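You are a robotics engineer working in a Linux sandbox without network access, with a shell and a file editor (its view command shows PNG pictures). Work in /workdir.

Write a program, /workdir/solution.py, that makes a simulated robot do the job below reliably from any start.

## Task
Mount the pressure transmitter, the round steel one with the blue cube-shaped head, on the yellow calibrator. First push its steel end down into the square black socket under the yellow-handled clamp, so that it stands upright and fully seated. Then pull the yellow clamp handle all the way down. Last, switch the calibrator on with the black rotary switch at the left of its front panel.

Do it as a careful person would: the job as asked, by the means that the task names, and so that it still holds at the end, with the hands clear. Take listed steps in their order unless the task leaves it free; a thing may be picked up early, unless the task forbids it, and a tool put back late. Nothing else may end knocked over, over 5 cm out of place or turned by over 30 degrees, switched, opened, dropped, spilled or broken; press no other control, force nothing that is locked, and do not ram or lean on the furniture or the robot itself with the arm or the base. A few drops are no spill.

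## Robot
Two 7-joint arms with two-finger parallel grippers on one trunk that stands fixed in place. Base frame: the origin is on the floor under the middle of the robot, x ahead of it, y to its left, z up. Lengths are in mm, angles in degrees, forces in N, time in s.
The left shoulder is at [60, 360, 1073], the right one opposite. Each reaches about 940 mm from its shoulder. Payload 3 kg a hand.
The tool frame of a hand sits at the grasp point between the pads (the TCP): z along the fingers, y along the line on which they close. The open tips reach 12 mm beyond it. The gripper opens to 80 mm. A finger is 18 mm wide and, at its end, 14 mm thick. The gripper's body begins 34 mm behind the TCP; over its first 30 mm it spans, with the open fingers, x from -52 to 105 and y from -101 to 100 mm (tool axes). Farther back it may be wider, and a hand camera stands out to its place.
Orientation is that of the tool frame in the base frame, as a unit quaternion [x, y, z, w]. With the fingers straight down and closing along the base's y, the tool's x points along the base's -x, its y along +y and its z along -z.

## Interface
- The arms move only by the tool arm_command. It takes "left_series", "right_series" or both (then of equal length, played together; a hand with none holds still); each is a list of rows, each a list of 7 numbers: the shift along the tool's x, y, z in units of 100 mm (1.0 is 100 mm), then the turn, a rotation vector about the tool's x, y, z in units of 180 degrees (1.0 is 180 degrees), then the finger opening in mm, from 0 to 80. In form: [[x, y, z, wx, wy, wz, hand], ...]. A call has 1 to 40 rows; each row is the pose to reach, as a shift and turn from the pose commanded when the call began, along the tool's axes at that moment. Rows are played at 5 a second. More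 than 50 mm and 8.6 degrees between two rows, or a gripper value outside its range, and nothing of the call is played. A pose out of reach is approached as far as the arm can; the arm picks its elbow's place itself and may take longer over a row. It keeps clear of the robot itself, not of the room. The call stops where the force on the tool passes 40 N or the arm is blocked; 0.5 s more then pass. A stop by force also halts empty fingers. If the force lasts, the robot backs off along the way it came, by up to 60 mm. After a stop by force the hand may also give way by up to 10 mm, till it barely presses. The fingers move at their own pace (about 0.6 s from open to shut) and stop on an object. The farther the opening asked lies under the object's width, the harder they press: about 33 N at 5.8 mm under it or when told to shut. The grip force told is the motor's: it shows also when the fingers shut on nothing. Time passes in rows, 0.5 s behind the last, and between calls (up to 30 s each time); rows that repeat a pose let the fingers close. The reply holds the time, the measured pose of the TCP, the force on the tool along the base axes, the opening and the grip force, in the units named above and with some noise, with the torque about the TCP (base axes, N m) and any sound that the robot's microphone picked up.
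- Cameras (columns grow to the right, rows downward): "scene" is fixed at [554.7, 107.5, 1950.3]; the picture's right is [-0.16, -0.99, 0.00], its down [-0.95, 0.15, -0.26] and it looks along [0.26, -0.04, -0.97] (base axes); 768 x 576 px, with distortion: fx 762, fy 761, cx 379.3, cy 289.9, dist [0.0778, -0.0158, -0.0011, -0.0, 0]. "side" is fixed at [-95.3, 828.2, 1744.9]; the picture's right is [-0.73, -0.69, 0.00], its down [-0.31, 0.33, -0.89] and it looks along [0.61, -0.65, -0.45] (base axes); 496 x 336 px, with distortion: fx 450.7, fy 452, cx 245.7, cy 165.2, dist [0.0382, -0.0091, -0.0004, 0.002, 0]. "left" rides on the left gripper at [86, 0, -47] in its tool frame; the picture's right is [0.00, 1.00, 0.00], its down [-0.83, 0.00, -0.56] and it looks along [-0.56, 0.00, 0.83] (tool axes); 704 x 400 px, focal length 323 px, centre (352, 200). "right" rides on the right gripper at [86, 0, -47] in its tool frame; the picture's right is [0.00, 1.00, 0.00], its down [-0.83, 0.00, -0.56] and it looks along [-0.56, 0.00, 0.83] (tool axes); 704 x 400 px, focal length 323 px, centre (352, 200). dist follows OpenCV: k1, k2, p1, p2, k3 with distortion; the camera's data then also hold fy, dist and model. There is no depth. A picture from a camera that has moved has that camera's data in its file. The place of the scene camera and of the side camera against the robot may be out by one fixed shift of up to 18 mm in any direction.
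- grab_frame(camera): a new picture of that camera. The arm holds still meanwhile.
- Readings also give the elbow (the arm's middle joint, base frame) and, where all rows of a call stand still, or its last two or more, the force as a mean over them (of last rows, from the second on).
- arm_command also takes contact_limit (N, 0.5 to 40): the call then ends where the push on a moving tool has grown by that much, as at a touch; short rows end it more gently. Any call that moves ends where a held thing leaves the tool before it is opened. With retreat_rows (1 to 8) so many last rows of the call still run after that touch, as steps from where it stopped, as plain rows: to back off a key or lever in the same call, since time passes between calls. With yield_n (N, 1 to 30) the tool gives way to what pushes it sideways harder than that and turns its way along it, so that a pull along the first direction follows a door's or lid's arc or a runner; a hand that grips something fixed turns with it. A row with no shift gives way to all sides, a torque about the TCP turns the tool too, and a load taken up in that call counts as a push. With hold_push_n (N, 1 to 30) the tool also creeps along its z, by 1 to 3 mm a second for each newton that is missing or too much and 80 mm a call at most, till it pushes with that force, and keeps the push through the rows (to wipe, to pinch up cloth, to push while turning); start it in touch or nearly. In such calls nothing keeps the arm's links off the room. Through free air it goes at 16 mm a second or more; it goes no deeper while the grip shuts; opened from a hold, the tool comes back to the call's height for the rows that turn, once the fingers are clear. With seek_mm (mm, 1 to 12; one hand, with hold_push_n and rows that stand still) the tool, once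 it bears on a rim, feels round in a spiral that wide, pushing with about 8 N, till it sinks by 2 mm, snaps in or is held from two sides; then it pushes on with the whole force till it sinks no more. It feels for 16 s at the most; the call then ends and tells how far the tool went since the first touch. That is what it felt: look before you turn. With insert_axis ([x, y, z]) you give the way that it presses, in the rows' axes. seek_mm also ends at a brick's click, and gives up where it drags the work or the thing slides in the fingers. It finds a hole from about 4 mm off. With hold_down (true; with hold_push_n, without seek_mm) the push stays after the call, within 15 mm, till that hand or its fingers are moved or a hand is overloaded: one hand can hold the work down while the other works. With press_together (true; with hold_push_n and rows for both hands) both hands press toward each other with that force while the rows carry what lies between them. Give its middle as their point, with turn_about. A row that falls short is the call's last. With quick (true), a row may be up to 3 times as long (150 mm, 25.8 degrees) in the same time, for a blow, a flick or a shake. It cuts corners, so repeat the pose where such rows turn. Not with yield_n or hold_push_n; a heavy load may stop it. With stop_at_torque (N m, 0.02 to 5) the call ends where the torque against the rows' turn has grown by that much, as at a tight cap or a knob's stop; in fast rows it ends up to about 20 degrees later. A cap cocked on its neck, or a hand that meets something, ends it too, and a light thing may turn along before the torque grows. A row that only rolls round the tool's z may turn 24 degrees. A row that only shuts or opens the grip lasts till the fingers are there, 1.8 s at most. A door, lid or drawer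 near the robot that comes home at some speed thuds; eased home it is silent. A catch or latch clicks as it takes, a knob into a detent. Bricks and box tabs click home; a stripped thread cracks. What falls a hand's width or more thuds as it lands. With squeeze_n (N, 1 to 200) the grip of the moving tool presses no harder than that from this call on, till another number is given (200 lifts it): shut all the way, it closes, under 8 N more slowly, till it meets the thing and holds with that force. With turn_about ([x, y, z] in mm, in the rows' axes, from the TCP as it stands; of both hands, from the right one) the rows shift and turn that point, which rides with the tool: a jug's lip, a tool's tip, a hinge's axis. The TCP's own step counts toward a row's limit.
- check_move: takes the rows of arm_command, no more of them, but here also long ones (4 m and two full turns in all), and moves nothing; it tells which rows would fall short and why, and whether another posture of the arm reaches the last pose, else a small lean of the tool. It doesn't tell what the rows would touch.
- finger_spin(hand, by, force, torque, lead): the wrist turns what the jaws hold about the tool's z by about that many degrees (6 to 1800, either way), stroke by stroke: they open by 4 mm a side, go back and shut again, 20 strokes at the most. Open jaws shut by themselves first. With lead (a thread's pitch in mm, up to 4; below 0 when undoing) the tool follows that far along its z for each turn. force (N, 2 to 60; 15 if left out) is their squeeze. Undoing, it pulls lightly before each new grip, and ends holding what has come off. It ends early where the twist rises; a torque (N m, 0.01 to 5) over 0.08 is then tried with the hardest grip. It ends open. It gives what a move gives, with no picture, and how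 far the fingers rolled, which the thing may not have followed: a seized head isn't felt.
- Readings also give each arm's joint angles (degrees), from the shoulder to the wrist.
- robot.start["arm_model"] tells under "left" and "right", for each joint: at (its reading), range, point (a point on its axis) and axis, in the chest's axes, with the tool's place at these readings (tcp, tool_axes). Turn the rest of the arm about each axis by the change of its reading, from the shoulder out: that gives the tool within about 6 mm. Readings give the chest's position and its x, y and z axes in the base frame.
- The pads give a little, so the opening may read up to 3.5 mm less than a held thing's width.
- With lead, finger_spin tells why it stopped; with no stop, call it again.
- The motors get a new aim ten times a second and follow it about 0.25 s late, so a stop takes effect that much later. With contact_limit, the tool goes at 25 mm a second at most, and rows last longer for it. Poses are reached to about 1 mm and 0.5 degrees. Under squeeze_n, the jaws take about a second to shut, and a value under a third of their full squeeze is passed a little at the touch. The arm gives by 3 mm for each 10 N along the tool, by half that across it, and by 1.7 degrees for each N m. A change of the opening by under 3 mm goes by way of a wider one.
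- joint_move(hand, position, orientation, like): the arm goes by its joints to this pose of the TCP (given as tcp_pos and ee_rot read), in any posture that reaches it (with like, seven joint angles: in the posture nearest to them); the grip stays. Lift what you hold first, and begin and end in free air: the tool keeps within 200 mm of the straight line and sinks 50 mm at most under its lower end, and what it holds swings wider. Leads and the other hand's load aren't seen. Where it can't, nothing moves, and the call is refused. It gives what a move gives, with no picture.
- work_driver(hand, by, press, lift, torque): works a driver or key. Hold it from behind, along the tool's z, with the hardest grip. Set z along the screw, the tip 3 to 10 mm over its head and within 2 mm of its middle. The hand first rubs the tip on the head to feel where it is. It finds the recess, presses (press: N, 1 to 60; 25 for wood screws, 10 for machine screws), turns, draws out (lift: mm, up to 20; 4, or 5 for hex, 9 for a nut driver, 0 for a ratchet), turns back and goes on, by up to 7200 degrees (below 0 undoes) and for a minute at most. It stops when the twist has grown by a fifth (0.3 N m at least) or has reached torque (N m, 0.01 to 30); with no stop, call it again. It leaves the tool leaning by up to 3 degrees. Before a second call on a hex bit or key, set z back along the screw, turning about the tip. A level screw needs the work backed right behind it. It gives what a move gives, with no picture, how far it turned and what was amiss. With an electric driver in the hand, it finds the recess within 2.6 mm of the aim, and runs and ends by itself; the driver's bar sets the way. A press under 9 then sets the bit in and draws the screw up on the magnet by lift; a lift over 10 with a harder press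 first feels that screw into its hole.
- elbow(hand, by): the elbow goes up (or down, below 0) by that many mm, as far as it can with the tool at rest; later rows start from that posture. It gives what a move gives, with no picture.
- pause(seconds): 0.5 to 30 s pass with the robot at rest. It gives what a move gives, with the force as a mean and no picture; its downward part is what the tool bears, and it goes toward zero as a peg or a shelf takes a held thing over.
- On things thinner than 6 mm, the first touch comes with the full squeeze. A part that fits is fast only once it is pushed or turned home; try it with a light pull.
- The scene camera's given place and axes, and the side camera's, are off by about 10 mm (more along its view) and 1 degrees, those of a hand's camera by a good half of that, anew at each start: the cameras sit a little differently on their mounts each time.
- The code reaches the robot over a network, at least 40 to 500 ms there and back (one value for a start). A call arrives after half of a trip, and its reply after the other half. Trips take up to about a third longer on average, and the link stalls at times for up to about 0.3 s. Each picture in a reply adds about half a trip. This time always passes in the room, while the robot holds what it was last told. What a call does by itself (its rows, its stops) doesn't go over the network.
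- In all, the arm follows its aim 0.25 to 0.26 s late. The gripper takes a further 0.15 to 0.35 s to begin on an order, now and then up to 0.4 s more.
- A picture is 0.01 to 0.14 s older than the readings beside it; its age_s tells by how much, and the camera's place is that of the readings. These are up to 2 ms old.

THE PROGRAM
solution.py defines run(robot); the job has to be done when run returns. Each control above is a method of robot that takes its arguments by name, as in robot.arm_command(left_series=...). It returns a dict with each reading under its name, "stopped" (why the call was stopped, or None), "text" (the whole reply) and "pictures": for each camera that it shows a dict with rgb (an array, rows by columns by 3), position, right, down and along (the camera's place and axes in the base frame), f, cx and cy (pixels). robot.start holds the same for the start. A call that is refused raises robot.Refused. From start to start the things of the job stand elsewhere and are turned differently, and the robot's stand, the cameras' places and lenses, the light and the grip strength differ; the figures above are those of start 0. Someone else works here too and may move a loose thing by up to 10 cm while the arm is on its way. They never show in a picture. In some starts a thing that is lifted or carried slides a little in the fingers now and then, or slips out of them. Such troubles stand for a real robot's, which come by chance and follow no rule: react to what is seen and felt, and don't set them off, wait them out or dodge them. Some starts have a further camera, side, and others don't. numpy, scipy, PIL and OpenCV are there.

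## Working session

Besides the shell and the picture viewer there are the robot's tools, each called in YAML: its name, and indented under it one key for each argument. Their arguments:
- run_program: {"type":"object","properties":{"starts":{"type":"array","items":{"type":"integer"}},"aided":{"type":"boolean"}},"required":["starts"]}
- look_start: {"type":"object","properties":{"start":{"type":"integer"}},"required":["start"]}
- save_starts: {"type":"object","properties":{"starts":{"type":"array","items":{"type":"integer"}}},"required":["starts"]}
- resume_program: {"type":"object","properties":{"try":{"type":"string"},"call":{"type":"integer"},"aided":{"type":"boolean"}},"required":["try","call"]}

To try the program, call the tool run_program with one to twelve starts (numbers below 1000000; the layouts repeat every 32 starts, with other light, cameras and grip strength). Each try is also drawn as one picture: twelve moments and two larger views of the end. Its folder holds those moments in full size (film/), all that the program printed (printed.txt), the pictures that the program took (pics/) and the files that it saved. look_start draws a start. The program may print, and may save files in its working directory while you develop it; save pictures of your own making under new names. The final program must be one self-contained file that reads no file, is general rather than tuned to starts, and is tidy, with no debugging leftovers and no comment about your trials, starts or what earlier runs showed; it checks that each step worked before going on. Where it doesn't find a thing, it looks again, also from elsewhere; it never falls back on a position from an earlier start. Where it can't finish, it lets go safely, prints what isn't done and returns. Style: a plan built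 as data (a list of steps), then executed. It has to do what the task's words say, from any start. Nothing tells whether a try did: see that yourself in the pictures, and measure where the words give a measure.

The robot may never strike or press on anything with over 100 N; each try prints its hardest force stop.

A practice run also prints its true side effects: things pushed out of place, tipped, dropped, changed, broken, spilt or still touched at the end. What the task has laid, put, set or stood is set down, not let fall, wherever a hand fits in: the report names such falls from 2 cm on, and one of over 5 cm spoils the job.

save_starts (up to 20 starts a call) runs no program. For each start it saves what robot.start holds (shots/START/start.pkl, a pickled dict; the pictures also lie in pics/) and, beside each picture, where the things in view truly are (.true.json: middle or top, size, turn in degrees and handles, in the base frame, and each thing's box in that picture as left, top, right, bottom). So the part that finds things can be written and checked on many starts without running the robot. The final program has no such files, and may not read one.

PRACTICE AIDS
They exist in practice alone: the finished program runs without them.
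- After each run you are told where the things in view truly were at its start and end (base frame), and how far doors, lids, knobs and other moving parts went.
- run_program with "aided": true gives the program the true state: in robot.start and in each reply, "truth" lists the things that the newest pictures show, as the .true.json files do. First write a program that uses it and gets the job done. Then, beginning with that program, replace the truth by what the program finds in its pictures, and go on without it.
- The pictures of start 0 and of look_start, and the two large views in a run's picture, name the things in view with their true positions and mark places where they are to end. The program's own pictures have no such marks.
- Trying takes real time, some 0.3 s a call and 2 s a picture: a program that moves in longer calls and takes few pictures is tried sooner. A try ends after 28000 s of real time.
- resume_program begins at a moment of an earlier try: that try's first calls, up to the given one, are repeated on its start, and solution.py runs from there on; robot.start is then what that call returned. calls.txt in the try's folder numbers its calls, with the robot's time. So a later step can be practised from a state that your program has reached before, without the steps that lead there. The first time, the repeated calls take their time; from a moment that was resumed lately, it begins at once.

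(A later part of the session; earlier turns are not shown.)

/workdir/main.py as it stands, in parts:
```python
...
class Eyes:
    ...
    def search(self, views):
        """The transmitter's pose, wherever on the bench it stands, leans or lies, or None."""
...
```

run_program:
  starts: [569900,342984,783679,865711,545621,458611,355668,865131,950266,500345,415418,656888]

```text
start 569900: the program ran to its end; ended at 239 s after 113 calls; force stops 0; side effects: none; picture: runs/031_start569900/film.png
truly, at the start (base frame, mm): pressure transmitter middle [743.0, -255.0, 898.0], turned 27.0 degrees; transmitter port top [700.0, -370.0, 862.0], turned -90.0 degrees; transmitter clamp middle [770.0, -370.0, 1100.0], turned to 85.0 degrees (shut 0.0, open 85.0); loop calibrator power switch middle [829.0, -295.0, 895.0], turned to -0.0 degrees (shut 0.0, open 70.0); transmitter clamp head middle [736.0, -370.0, 1070.0], slid to -0.0 (shut 0.0, open 9.0)
truly, at the end (base frame, mm): pressure transmitter middle [700.0, -371.0, 910.0], turned 60.0 degrees; transmitter port top [700.0, -370.0, 862.0], turned -90.0 degrees; transmitter clamp middle [673.0, -370.0, 1011.0], turned to 0.0 degrees (shut 0.0, open 85.0); loop calibrator power switch middle [829.0, -295.0, 895.0], turned to 70.0 degrees (shut 0.0, open 70.0)
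truly, parts that move: transmitter clamp turns from 0 (shut) to 85 (open) degrees: 85 at the start, -0 to 85 on the way, 0 at the end; loop calibrator power switch turns from 0 (shut) to 70 (open) degrees: -0 at the start, -0 to 70 on the way, 70 at the end; transmitter clamp head slides from 0 (shut) to 9 (open) mm: -0 at the start, -0 to 4 on the way, 4 at the end; loop pressure dial turns from 0 (shut) to 180 (open) degrees: -0 at the start, -0 to -0 on the way, -0 at the end; register clamp head slides from 0 (shut) to 9 (open) mm: -0 at the start, -0 to -0 on the way, -0 at the end; register clamp turns from 0 (shut) to 85 (open) degrees: 85 at the start, 85 to 85 on the way, 85 at the end; register drive spindle slides from -1 (shut) to 17 (open) mm: 0 at the start, 0 to 0 on the way, 0 at the end; register run button slides from 0 (shut) to 4 (open) mm: -0 at the start, -0 to -0 on the way, -0 at the end
Done: the transmitter is seated and clamped, and the calibrator is on.

start 342984: the program ran to its end; ended at 209 s after 102 calls; force stops 0; side effects: none; picture: runs/031_start342984/film.png
truly, at the start (base frame, mm): pressure transmitter middle [652.0, -84.0, 898.0], turned -93.0 degrees; transmitter port top [700.0, -170.0, 862.0], turned -90.0 degrees; transmitter clamp middle [770.0, -170.0, 1100.0], turned to 85.0 degrees (shut 0.0, open 85.0); loop calibrator power switch middle [829.0, -95.0, 895.0], turned to -0.0 degrees (shut 0.0, open 70.0); transmitter clamp head middle [736.0, -170.0, 1070.0], slid to -0.0 (shut 0.0, open 9.0); register clamp head middle [743.0, 170.0, 1020.0], slid to -0.0 (shut 0.0, open 9.0); register clamp middle [780.0, 170.0, 1050.0], turned to 85.0 degrees (shut 0.0, open 85.0)
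truly, at the end (base frame, mm): pressure transmitter middle [700.0, -171.0, 910.0], turned -90.0 degrees; transmitter port top [700.0, -170.0, 862.0], turned -90.0 degrees; transmitter clamp middle [673.0, -170.0, 1011.0], turned to 0.0 degrees (shut 0.0, open 85.0); loop calibrator power switch middle [829.0, -95.0, 895.0], turned to 70.0 degrees (shut 0.0, open 70.0)
truly, parts that move: transmitter clamp turns from 0 (shut) to 85 (open) degrees: 85 at the start, -0 to 85 on the way, 0 at the end; loop calibrator power switch turns from 0 (shut) to 70 (open) degrees: -0 at the start, -0 to 70 on the way, 70 at the end; transmitter clamp head slides from 0 (shut) to 9 (open) mm: -0 at the start, -0 to 4 on the way, 4 at the end; register clamp head slides from 0 (shut) to 9 (open) mm: -0 at the start, -0 to -0 on the way, -0 at the end; register clamp turns from 0 (shut) to 85 (open) degrees: 85 at the start, 85 to 85 on the way, 85 at the end; loop pressure dial turns from 0 (shut) to 180 (open) degrees: -0 at the start, -0 to -0 on the way, -0 at the end; logger read button slides from 0 (shut) to 4 (open) mm: -0 at the start, -0 to -0 on the way, -0 at the end; register run button slides from 0 (shut) to 4 (open) mm: -0 at the start, -0 to -0 on the way, -0 at the end
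Done: the transmitter is seated and clamped, and the calibrator is on.

start 783679: the program ran to its end; ended at 214 s after 112 calls; force stops 0; side effects: none; picture: runs/031_start783679/film.png
truly, at the start (base frame, mm): pressure transmitter middle [630.0, -368.0, 898.0], turned 65.0 degrees; transmitter port top [700.0, -170.0, 862.0], turned -90.0 degrees; transmitter clamp middle [770.0, -170.0, 1100.0], turned to 85.0 degrees (shut 0.0, open 85.0); loop calibrator power switch middle [829.0, -95.0, 895.0], turned to -0.0 degrees (shut 0.0, open 70.0); transmitter clamp head middle [736.0, -170.0, 1070.0], slid to -0.0 (shut 0.0, open 9.0)
truly, at the end (base frame, mm): pressure transmitter middle [702.0, -170.0, 910.0], turned 90.0 degrees; transmitter port top [700.0, -170.0, 862.0], turned -90.0 degrees; transmitter clamp middle [673.0, -170.0, 1011.0], turned to 0.0 degrees (shut 0.0, open 85.0); loop calibrator power switch middle [829.0, -95.0, 895.0], turned to 70.0 degrees (shut 0.0, open 70.0)
truly, parts that move: transmitter clamp turns from 0 (shut) to 85 (open) degrees: 85 at the start, -0 to 85 on the way, 0 at the end; loop calibrator power switch turns from 0 (shut) to 70 (open) degrees: -0 at the start, -0 to 70 on the way, 70 at the end; transmitter clamp head slides from 0 (shut) to 9 (open) mm: -0 at the start, -0 to 4 on the way, 4 at the end; loop pressure dial turns from 0 (shut) to 180 (open) degrees: -0 at the start, -0 to -0 on the way, -0 at the end; logger read button slides from 0 (shut) to 4 (open) mm: -0 at the start, -0 to -0 on the way, -0 at the end; register clamp head slides from 0 (shut) to 9 (open) mm: -0 at the start, -0 to -0 on the way, -0 at the end; register clamp turns from 0 (shut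) to 85 (open) degrees: 85 at the start, 85 to 85 on the way, 85 at the end; register run button slides from 0 (shut) to 4 (open) mm: -0 at the start, -0 to -0 on the way, -0 at the end
Done: the transmitter is seated and clamped, and the calibrator is on.

start 865711: the program ran to its end; ended at 165 s after 99 calls; force stops 0; side effects: none; picture: runs/031_start865711/film.png
truly, at the start (base frame, mm): pressure transmitter middle [643.0, 205.0, 898.0], turned 174.0 degrees; transmitter port top [757.0, 233.0, 862.0], turned -45.0 degrees; transmitter clamp middle [806.0, 283.0, 1100.0], turned to 85.0 degrees (shut 0.0, open 85.0); loop calibrator power switch middle [795.0, 377.0, 895.0], turned to -0.0 degrees (shut 0.0, open 70.0); register clamp middle [573.0, 530.0, 1050.0], turned to 85.0 degrees (shut 0.0, open 85.0); register clamp head middle [547.0, 504.0, 1020.0], slid to -0.0 (shut 0.0, open 9.0); coil test contact middle [430.0, 727.0, 1082.0], turned to 85.0 degrees (shut 0.0, open 85.0); coil test contact head middle [406.0, 703.0, 1062.0], slid to -0.0 (shut 0.0, open 9.0)
truly, at the end (base frame, mm): pressure transmitter middle [757.0, 234.0, 910.0], turned 135.0 degrees; transmitter port top [757.0, 233.0, 862.0], turned -45.0 degrees; transmitter clamp middle [738.0, 214.0, 1011.0], turned to 0.0 degrees (shut 0.0, open 85.0); loop calibrator power switch middle [795.0, 377.0, 895.0], turned to 70.0 degrees (shut 0.0, open 70.0); register clamp middle [573.0, 530.0, 1050.0], turned to 85.0 degrees (shut 0.0, open 85.0); register clamp head middle [547.0, 504.0, 1020.0], slid to -0.0 (shut 0.0, open 9.0); coil test contact head middle [406.0, 703.0, 1062.0], slid to -0.0 (shut 0.0, open 9.0); coil test contact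 middle [430.0, 727.0, 1082.0], turned to 85.0 degrees (shut 0.0, open 85.0)
truly, parts that move: transmitter clamp turns from 0 (shut) to 85 (open) degrees: 85 at the start, -0 to 85 on the way, 0 at the end; loop calibrator power switch turns from 0 (shut) to 70 (open) degrees: -0 at the start, -0 to 70 on the way, 70 at the end; register clamp turns from 0 (shut) to 85 (open) degrees: 85 at the start, 85 to 85 on the way, 85 at the end; register clamp head slides from 0 (shut) to 9 (open) mm: -0 at the start, -0 to -0 on the way, -0 at the end; coil test contact turns from 0 (shut) to 85 (open) degrees: 85 at the start, 85 to 85 on the way, 85 at the end; coil test contact head slides from 0 (shut) to 9 (open) mm: -0 at the start, -0 to -0 on the way, -0 at the end; transmitter clamp head slides from 0 (shut) to 9 (open) mm: -0 at the start, -0 to 4 on the way, 4 at the end; loop pressure dial turns from 0 (shut) to 180 (open) degrees: -0 at the start, -0 to -0 on the way, -0 at the end
Done: the transmitter is seated and clamped, and the calibrator is on.

start 545621: the program ran to its end; ended at 183 s after 101 calls; force stops 0; side effects: none; picture: runs/031_start545621/film.png
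truly, at the start (base frame, mm): pressure transmitter middle [629.0, 170.0, 898.0], turned 161.0 degrees; transmitter port top [792.0, 198.0, 862.0], turned -45.0 degrees; transmitter clamp middle [841.0, 247.0, 1100.0], turned to 85.0 degrees (shut 0.0, open 85.0); loop calibrator power switch middle [830.0, 342.0, 895.0], turned to -0.0 degrees (shut 0.0, open 70.0); register clamp middle [608.0, 495.0, 1050.0], turned to 85.0 degrees (shut 0.0, open 85.0); register clamp head middle [582.0, 469.0, 1020.0], slid to -0.0 (shut 0.0, open 9.0)
truly, at the end (base frame, mm): pressure transmitter middle [792.0, 198.0, 910.0], turned 130.0 degrees; transmitter port top [792.0, 198.0, 862.0], turned -45.0 degrees; transmitter clamp middle [773.0, 179.0, 1011.0], turned to 0.0 degrees (shut 0.0, open 85.0); loop calibrator power switch middle [830.0, 342.0, 895.0], turned to 70.0 degrees (shut 0.0, open 70.0); register clamp middle [608.0, 495.0, 1050.0], turned to 85.0 degrees (shut 0.0, open 85.0); register clamp head middle [582.0, 469.0, 1020.0], slid to -0.0 (shut 0.0, open 9.0)
truly, parts that move: transmitter clamp turns from 0 (shut) to 85 (open) degrees: 85 at the start, -0 to 85 on the way, 0 at the end; loop calibrator power switch turns from 0 (shut) to 70 (open) degrees: -0 at the start, -0 to 70 on the way, 70 at the end; register clamp turns from 0 (shut) to 85 (open) degrees: 85 at the start, 85 to 85 on the way, 85 at the end; register clamp head slides from 0 (shut) to 9 (open) mm: -0 at the start, -0 to -0 on the way, -0 at the end; transmitter clamp head slides from 0 (shut) to 9 (open) mm: -0 at the start, -0 to 4 on the way, 4 at the end; loop pressure dial turns from 0 (shut) to 180 (open) degrees: -0 at the start, -0 to -0 on the way, -0 at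 the end; register drive spindle slides from -1 (shut) to 17 (open) mm: 0 at the start, 0 to 0 on the way, 0 at the end; register run button slides from 0 (shut) to 4 (open) mm: -0 at the start, -0 to -0 on the way, -0 at the end
Done: the transmitter is seated and clamped, and the calibrator is on.

start 458611: the program ran to its end; ended at 203 s after 104 calls; force stops 0; side effects: none; picture: runs/031_start458611/film.png
truly, at the start (base frame, mm): pressure transmitter middle [741.0, 260.0, 898.0], turned 69.0 degrees; transmitter port top [686.0, 304.0, 862.0], turned -45.0 degrees; transmitter clamp middle [735.0, 353.0, 1100.0], turned to 85.0 degrees (shut 0.0, open 85.0); loop calibrator power switch middle [724.0, 448.0, 895.0], turned to -0.0 degrees (shut 0.0, open 70.0); register clamp middle [502.0, 601.0, 1050.0], turned to 85.0 degrees (shut 0.0, open 85.0); register clamp head middle [476.0, 575.0, 1020.0], slid to -0.0 (shut 0.0, open 9.0); coil test contact head middle [336.0, 774.0, 1062.0], slid to -0.0 (shut 0.0, open 9.0); coil test contact middle [360.0, 798.0, 1082.0], turned to 85.0 degrees (shut 0.0, open 85.0)
truly, at the end (base frame, mm): pressure transmitter middle [685.0, 303.0, 910.0], turned 44.0 degrees; transmitter port top [686.0, 304.0, 862.0], turned -45.0 degrees; transmitter clamp middle [667.0, 285.0, 1011.0], turned to 0.0 degrees (shut 0.0, open 85.0); loop calibrator power switch middle [724.0, 448.0, 895.0], turned to 70.0 degrees (shut 0.0, open 70.0); register clamp middle [502.0, 601.0, 1050.0], turned to 85.0 degrees (shut 0.0, open 85.0); register clamp head middle [476.0, 575.0, 1020.0], slid to -0.0 (shut 0.0, open 9.0)
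truly, parts that move: transmitter clamp turns from 0 (shut) to 85 (open) degrees: 85 at the start, -0 to 85 on the way, 0 at the end; loop calibrator power switch turns from 0 (shut) to 70 (open) degrees: -0 at the start, -0 to 70 on the way, 70 at the end; register clamp turns from 0 (shut) to 85 (open) degrees: 85 at the start, 85 to 85 on the way, 85 at the end; register clamp head slides from 0 (shut) to 9 (open) mm: -0 at the start, -0 to -0 on the way, -0 at the end; coil test contact head slides from 0 (shut) to 9 (open) mm: -0 at the start, -0 to -0 on the way, -0 at the end; coil test contact turns from 0 (shut) to 85 (open) degrees: 85 at the start, 85 to 85 on the way, 85 at the end; transmitter clamp head slides from 0 (shut) to 9 (open) mm: -0 at the start, -0 to 4 on the way, 4 at the end; loop pressure dial turns from 0 (shut) to 180 (open) degrees: -0 at the start, -0 to -0 on the way, -0 at the end
Done: the transmitter is seated and clamped, and the calibrator is on.

start 355668: the program ran to its end; ended at 224 s after 110 calls; force stops 0; side effects: none; picture: runs/031_start355668/film.png
truly, at the start (base frame, mm): pressure transmitter middle [711.0, -268.0, 898.0], turned -34.0 degrees; transmitter port top [700.0, -420.0, 862.0], turned -90.0 degrees; transmitter clamp middle [770.0, -420.0, 1100.0], turned to 85.0 degrees (shut 0.0, open 85.0); loop calibrator power switch middle [829.0, -345.0, 895.0], turned to -0.0 degrees (shut 0.0, open 70.0)
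truly, at the end (base frame, mm): pressure transmitter middle [701.0, -419.0, 910.0], turned -74.0 degrees; transmitter port top [700.0, -420.0, 862.0], turned -90.0 degrees; transmitter clamp middle [673.0, -420.0, 1011.0], turned to 0.0 degrees (shut 0.0, open 85.0); loop calibrator power switch middle [829.0, -345.0, 895.0], turned to 70.0 degrees (shut 0.0, open 70.0)
truly, parts that move: transmitter clamp turns from 0 (shut) to 85 (open) degrees: 85 at the start, -0 to 85 on the way, 0 at the end; loop calibrator power switch turns from 0 (shut) to 70 (open) degrees: -0 at the start, -0 to 70 on the way, 70 at the end; transmitter clamp head slides from 0 (shut) to 9 (open) mm: -0 at the start, -0 to 4 on the way, 4 at the end; loop pressure dial turns from 0 (shut) to 180 (open) degrees: -0 at the start, -0 to -0 on the way, -0 at the end; register clamp head slides from 0 (shut) to 9 (open) mm: -0 at the start, -0 to -0 on the way, -0 at the end; register clamp turns from 0 (shut) to 85 (open) degrees: 85 at the start, 85 to 85 on the way, 85 at the end; register drive spindle slides from -1 (shut) to 17 (open) mm: 0 at the start, 0 to 0 on the way, 0 at the end; register run button slides from 0 (shut) to 4 (open) mm: -0 at the start, -0 to -0 on the way, -0 at the end
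Done: the transmitter is seated and clamped, and the calibrator is on.

start 865131: the program ran to its end; ended at 184 s after 115 calls; force stops 0; side effects: none; picture: runs/031_start865131/film.png
truly, at the start (base frame, mm): pressure transmitter middle [658.0, -250.0, 898.0], turned -86.0 degrees; transmitter port top [700.0, -170.0, 862.0], turned -90.0 degrees; transmitter clamp middle [770.0, -170.0, 1100.0], turned to 85.0 degrees (shut 0.0, open 85.0); loop calibrator power switch middle [829.0, -95.0, 895.0], turned to -0.0 degrees (shut 0.0, open 70.0)
truly, at the end (base frame, mm): pressure transmitter middle [701.0, -170.0, 910.0], turned -89.0 degrees; transmitter port top [700.0, -170.0, 862.0], turned -90.0 degrees; transmitter clamp middle [673.0, -170.0, 1011.0], turned to 0.0 degrees (shut 0.0, open 85.0); loop calibrator power switch middle [829.0, -95.0, 895.0], turned to 70.0 degrees (shut 0.0, open 70.0)
truly, parts that move: transmitter clamp turns from 0 (shut) to 85 (open) degrees: 85 at the start, -0 to 85 on the way, 0 at the end; loop calibrator power switch turns from 0 (shut) to 70 (open) degrees: -0 at the start, -0 to 70 on the way, 70 at the end; transmitter clamp head slides from 0 (shut) to 9 (open) mm: -0 at the start, -0 to 4 on the way, 4 at the end; loop pressure dial turns from 0 (shut) to 180 (open) degrees: -0 at the start, -0 to -0 on the way, -0 at the end; logger read button slides from 0 (shut) to 4 (open) mm: -0 at the start, -0 to -0 on the way, -0 at the end; register clamp head slides from 0 (shut) to 9 (open) mm: -0 at the start, -0 to -0 on the way, -0 at the end; register clamp turns from 0 (shut) to 85 (open) degrees: 85 at the start, 85 to 85 on the way, 85 at the end; register run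 button slides from 0 (shut) to 4 (open) mm: -0 at the start, -0 to -0 on the way, -0 at the end
Done: the transmitter is seated and clamped, and the calibrator is on.

start 950266: the program ran to its end; ended at 189 s after 102 calls; force stops 0; side effects: none; picture: runs/031_start950266/film.png
truly, at the start (base frame, mm): pressure transmitter middle [596.0, 333.0, 898.0], turned -34.0 degrees; transmitter port top [757.0, 233.0, 862.0], turned -45.0 degrees; transmitter clamp middle [806.0, 283.0, 1100.0], turned to 85.0 degrees (shut 0.0, open 85.0); loop calibrator power switch middle [795.0, 377.0, 895.0], turned to -0.0 degrees (shut 0.0, open 70.0); register clamp middle [573.0, 530.0, 1050.0], turned to 85.0 degrees (shut 0.0, open 85.0); register clamp head middle [547.0, 504.0, 1020.0], slid to -0.0 (shut 0.0, open 9.0)
truly, at the end (base frame, mm): pressure transmitter middle [758.0, 234.0, 910.0], turned -45.0 degrees; transmitter port top [757.0, 233.0, 862.0], turned -45.0 degrees; transmitter clamp middle [738.0, 214.0, 1011.0], turned to 0.0 degrees (shut 0.0, open 85.0); loop calibrator power switch middle [795.0, 377.0, 895.0], turned to 70.0 degrees (shut 0.0, open 70.0); register clamp middle [573.0, 530.0, 1050.0], turned to 85.0 degrees (shut 0.0, open 85.0); register clamp head middle [547.0, 504.0, 1020.0], slid to -0.0 (shut 0.0, open 9.0)
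truly, parts that move: transmitter clamp turns from 0 (shut) to 85 (open) degrees: 85 at the start, -0 to 85 on the way, 0 at the end; loop calibrator power switch turns from 0 (shut) to 70 (open) degrees: -0 at the start, -0 to 70 on the way, 70 at the end; register clamp turns from 0 (shut) to 85 (open) degrees: 85 at the start, 85 to 85 on the way, 85 at the end; register clamp head slides from 0 (shut) to 9 (open) mm: -0 at the start, -0 to -0 on the way, -0 at the end; transmitter clamp head slides from 0 (shut) to 9 (open) mm: -0 at the start, -0 to 4 on the way, 4 at the end; loop pressure dial turns from 0 (shut) to 180 (open) degrees: -0 at the start, -0 to -0 on the way, -0 at the end; register run button slides from 0 (shut) to 4 (open) mm: -0 at the start, -0 to -0 on the way, -0 at the end; register drive spindle slides from -1 (shut) to 17 (open) mm: 0 at the start, 0 to 0 on the way, 0 at the end
Done: the transmitter is seated and clamped, and the calibrator is on.

start 500345: the program ran to its end; ended at 217 s after 103 calls; force stops 0; side effects: none; picture: runs/031_start500345/film.png
truly, at the start (base frame, mm): pressure transmitter middle [719.0, 25.0, 898.0], turned -23.0 degrees; transmitter port top [800.0, -70.0, 862.0], turned -90.0 degrees; transmitter clamp middle [870.0, -70.0, 1100.0], turned to 85.0 degrees (shut 0.0, open 85.0); loop calibrator power switch middle [929.0, 5.0, 895.0], turned to -0.0 degrees (shut 0.0, open 70.0)
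truly, at the end (base frame, mm): pressure transmitter middle [800.0, -69.0, 910.0], turned -76.0 degrees; transmitter port top [800.0, -70.0, 862.0], turned -90.0 degrees; transmitter clamp middle [773.0, -70.0, 1011.0], turned to 0.0 degrees (shut 0.0, open 85.0); loop calibrator power switch middle [929.0, 5.0, 895.0], turned to 70.0 degrees (shut 0.0, open 70.0)
truly, parts that move: transmitter clamp turns from 0 (shut) to 85 (open) degrees: 85 at the start, -0 to 85 on the way, 0 at the end; loop calibrator power switch turns from 0 (shut) to 70 (open) degrees: -0 at the start, -0 to 70 on the way, 70 at the end; transmitter clamp head slides from 0 (shut) to 9 (open) mm: -0 at the start, -0 to 4 on the way, 4 at the end; loop pressure dial turns from 0 (shut) to 180 (open) degrees: -0 at the start, -0 to -0 on the way, -0 at the end; logger read button slides from 0 (shut) to 4 (open) mm: -0 at the start, -0 to -0 on the way, -0 at the end; register clamp head slides from 0 (shut) to 9 (open) mm: -0 at the start, -0 to -0 on the way, -0 at the end; register clamp turns from 0 (shut) to 85 (open) degrees: 85 at the start, 85 to 85 on the way, 85 at the end; register run button slides from 0 (shut) to 4 (open) mm: -0 at the start, -0 to -0 on the way, -0 at the end
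Done: the transmitter is seated and clamped, and the calibrator is on.

start 415418: the program ran to its end; ended at 209 s after 109 calls; force stops 0; side effects: none; picture: runs/031_start415418/film.png
truly, at the start (base frame, mm): pressure transmitter middle [596.0, 333.0, 898.0], turned -34.0 degrees; transmitter port top [757.0, 233.0, 862.0], turned -45.0 degrees; transmitter clamp middle [806.0, 283.0, 1100.0], turned to 85.0 degrees (shut 0.0, open 85.0); loop calibrator power switch middle [795.0, 377.0, 895.0], turned to -0.0 degrees (shut 0.0, open 70.0); register clamp middle [573.0, 530.0, 1050.0], turned to 85.0 degrees (shut 0.0, open 85.0); register clamp head middle [547.0, 504.0, 1020.0], slid to -0.0 (shut 0.0, open 9.0); transmitter clamp head middle [782.0, 259.0, 1070.0], slid to -0.0 (shut 0.0, open 9.0)
truly, at the end (base frame, mm): pressure transmitter middle [756.0, 232.0, 910.0], turned -47.0 degrees; transmitter port top [757.0, 233.0, 862.0], turned -45.0 degrees; transmitter clamp middle [738.0, 214.0, 1011.0], turned to 0.0 degrees (shut 0.0, open 85.0); loop calibrator power switch middle [795.0, 377.0, 895.0], turned to 70.0 degrees (shut 0.0, open 70.0); register clamp middle [573.0, 530.0, 1050.0], turned to 85.0 degrees (shut 0.0, open 85.0); register clamp head middle [547.0, 504.0, 1020.0], slid to -0.0 (shut 0.0, open 9.0)
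truly, parts that move: transmitter clamp turns from 0 (shut) to 85 (open) degrees: 85 at the start, -0 to 85 on the way, 0 at the end; loop calibrator power switch turns from 0 (shut) to 70 (open) degrees: -0 at the start, -0 to 70 on the way, 70 at the end; register clamp turns from 0 (shut) to 85 (open) degrees: 85 at the start, 85 to 85 on the way, 85 at the end; register clamp head slides from 0 (shut) to 9 (open) mm: -0 at the start, -0 to -0 on the way, -0 at the end; transmitter clamp head slides from 0 (shut) to 9 (open) mm: -0 at the start, -0 to 4.1 on the way, 4 at the end; loop pressure dial turns from 0 (shut) to 180 (open) degrees: -0 at the start, -0 to -0 on the way, -0 at the end; register run button slides from 0 (shut) to 4 (open) mm: -0 at the start, -0 to -0 on the way, -0 at the end; register drive spindle slides from -1 (shut) to 17 (open) mm: 0 at the start, 0 to 0 on the way, 0 at the end
Done: the transmitter is seated and clamped, and the calibrator is on.

start 656888: the program ran to its end; ended at 209 s after 121 calls; force stops 0; side effects: none; picture: runs/031_start656888/film.png
truly, at the start (base frame, mm): pressure transmitter middle [656.0, -279.0, 898.0], turned -6.0 degrees; transmitter port top [700.0, -370.0, 862.0], turned -90.0 degrees; transmitter clamp middle [770.0, -370.0, 1100.0], turned to 85.0 degrees (shut 0.0, open 85.0); loop calibrator power switch middle [829.0, -295.0, 895.0], turned to -0.0 degrees (shut 0.0, open 70.0)
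truly, at the end (base frame, mm): pressure transmitter middle [699.0, -370.0, 910.0], turned -15.0 degrees; transmitter port top [700.0, -370.0, 862.0], turned -90.0 degrees; transmitter clamp middle [673.0, -370.0, 1011.0], turned to 0.0 degrees (shut 0.0, open 85.0); loop calibrator power switch middle [829.0, -295.0, 895.0], turned to 70.0 degrees (shut 0.0, open 70.0)
truly, parts that move: transmitter clamp turns from 0 (shut) to 85 (open) degrees: 85 at the start, -0 to 85 on the way, 0 at the end; loop calibrator power switch turns from 0 (shut) to 70 (open) degrees: -0 at the start, -0 to 70 on the way, 70 at the end; transmitter clamp head slides from 0 (shut) to 9 (open) mm: -0 at the start, -0 to 4.1 on the way, 4 at the end; loop pressure dial turns from 0 (shut) to 180 (open) degrees: -0 at the start, -0 to -0 on the way, -0 at the end; register clamp head slides from 0 (shut) to 9 (open) mm: -0 at the start, -0 to -0 on the way, -0 at the end; register clamp turns from 0 (shut) to 85 (open) degrees: 85 at the start, 85 to 85 on the way, 85 at the end; register drive spindle slides from -1 (shut) to 17 (open) mm: 0 at the start, 0 to 0 on the way, 0 at the end; register run button slides from 0 (shut) to 4 (open) mm: -0 at the start, -0 to -0 on the way, -0 at the end
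Done: the transmitter is seated and clamped, and the calibrator is on.
```

```bash
cd /workdir && python - <<'EOF'
import glob,re,random
used={int(re.search(r'start(\d+)',d)[1]) for d in glob.glob('runs/*_start*')}|{int(d.split('/')[-1]) for d in glob.glob('shots/[0-9]*')}
done={int(re.search(r'start(\d+)',d)[1])%32 for d in glob.glob('runs/031_start*')}
pool=[869495,724898,420896,848017,755780,918196,899574,973229,494250,663596,825308,739858,398749,782760,344814,941670,774323,568647,610105,989995,959184,678627,948897,351525,828763,870175,845737,464446,779599,422389,683690,57579,947853,167664,121905,393050,495070]
out=[]
for n in pool:
    if n not in used and n%32 not in done: out.append(n);done.add(n%32)
print(out,len(out),sorted(set(range(32))-done))
EOF
```

```text
[869495, 724898, 420896, 848017, 755780, 899574, 973229, 494250, 825308, 739858, 398749, 344814, 941670, 568647, 959184, 678627, 948897, 351525, 828763, 845737, 464446] 21 []
```

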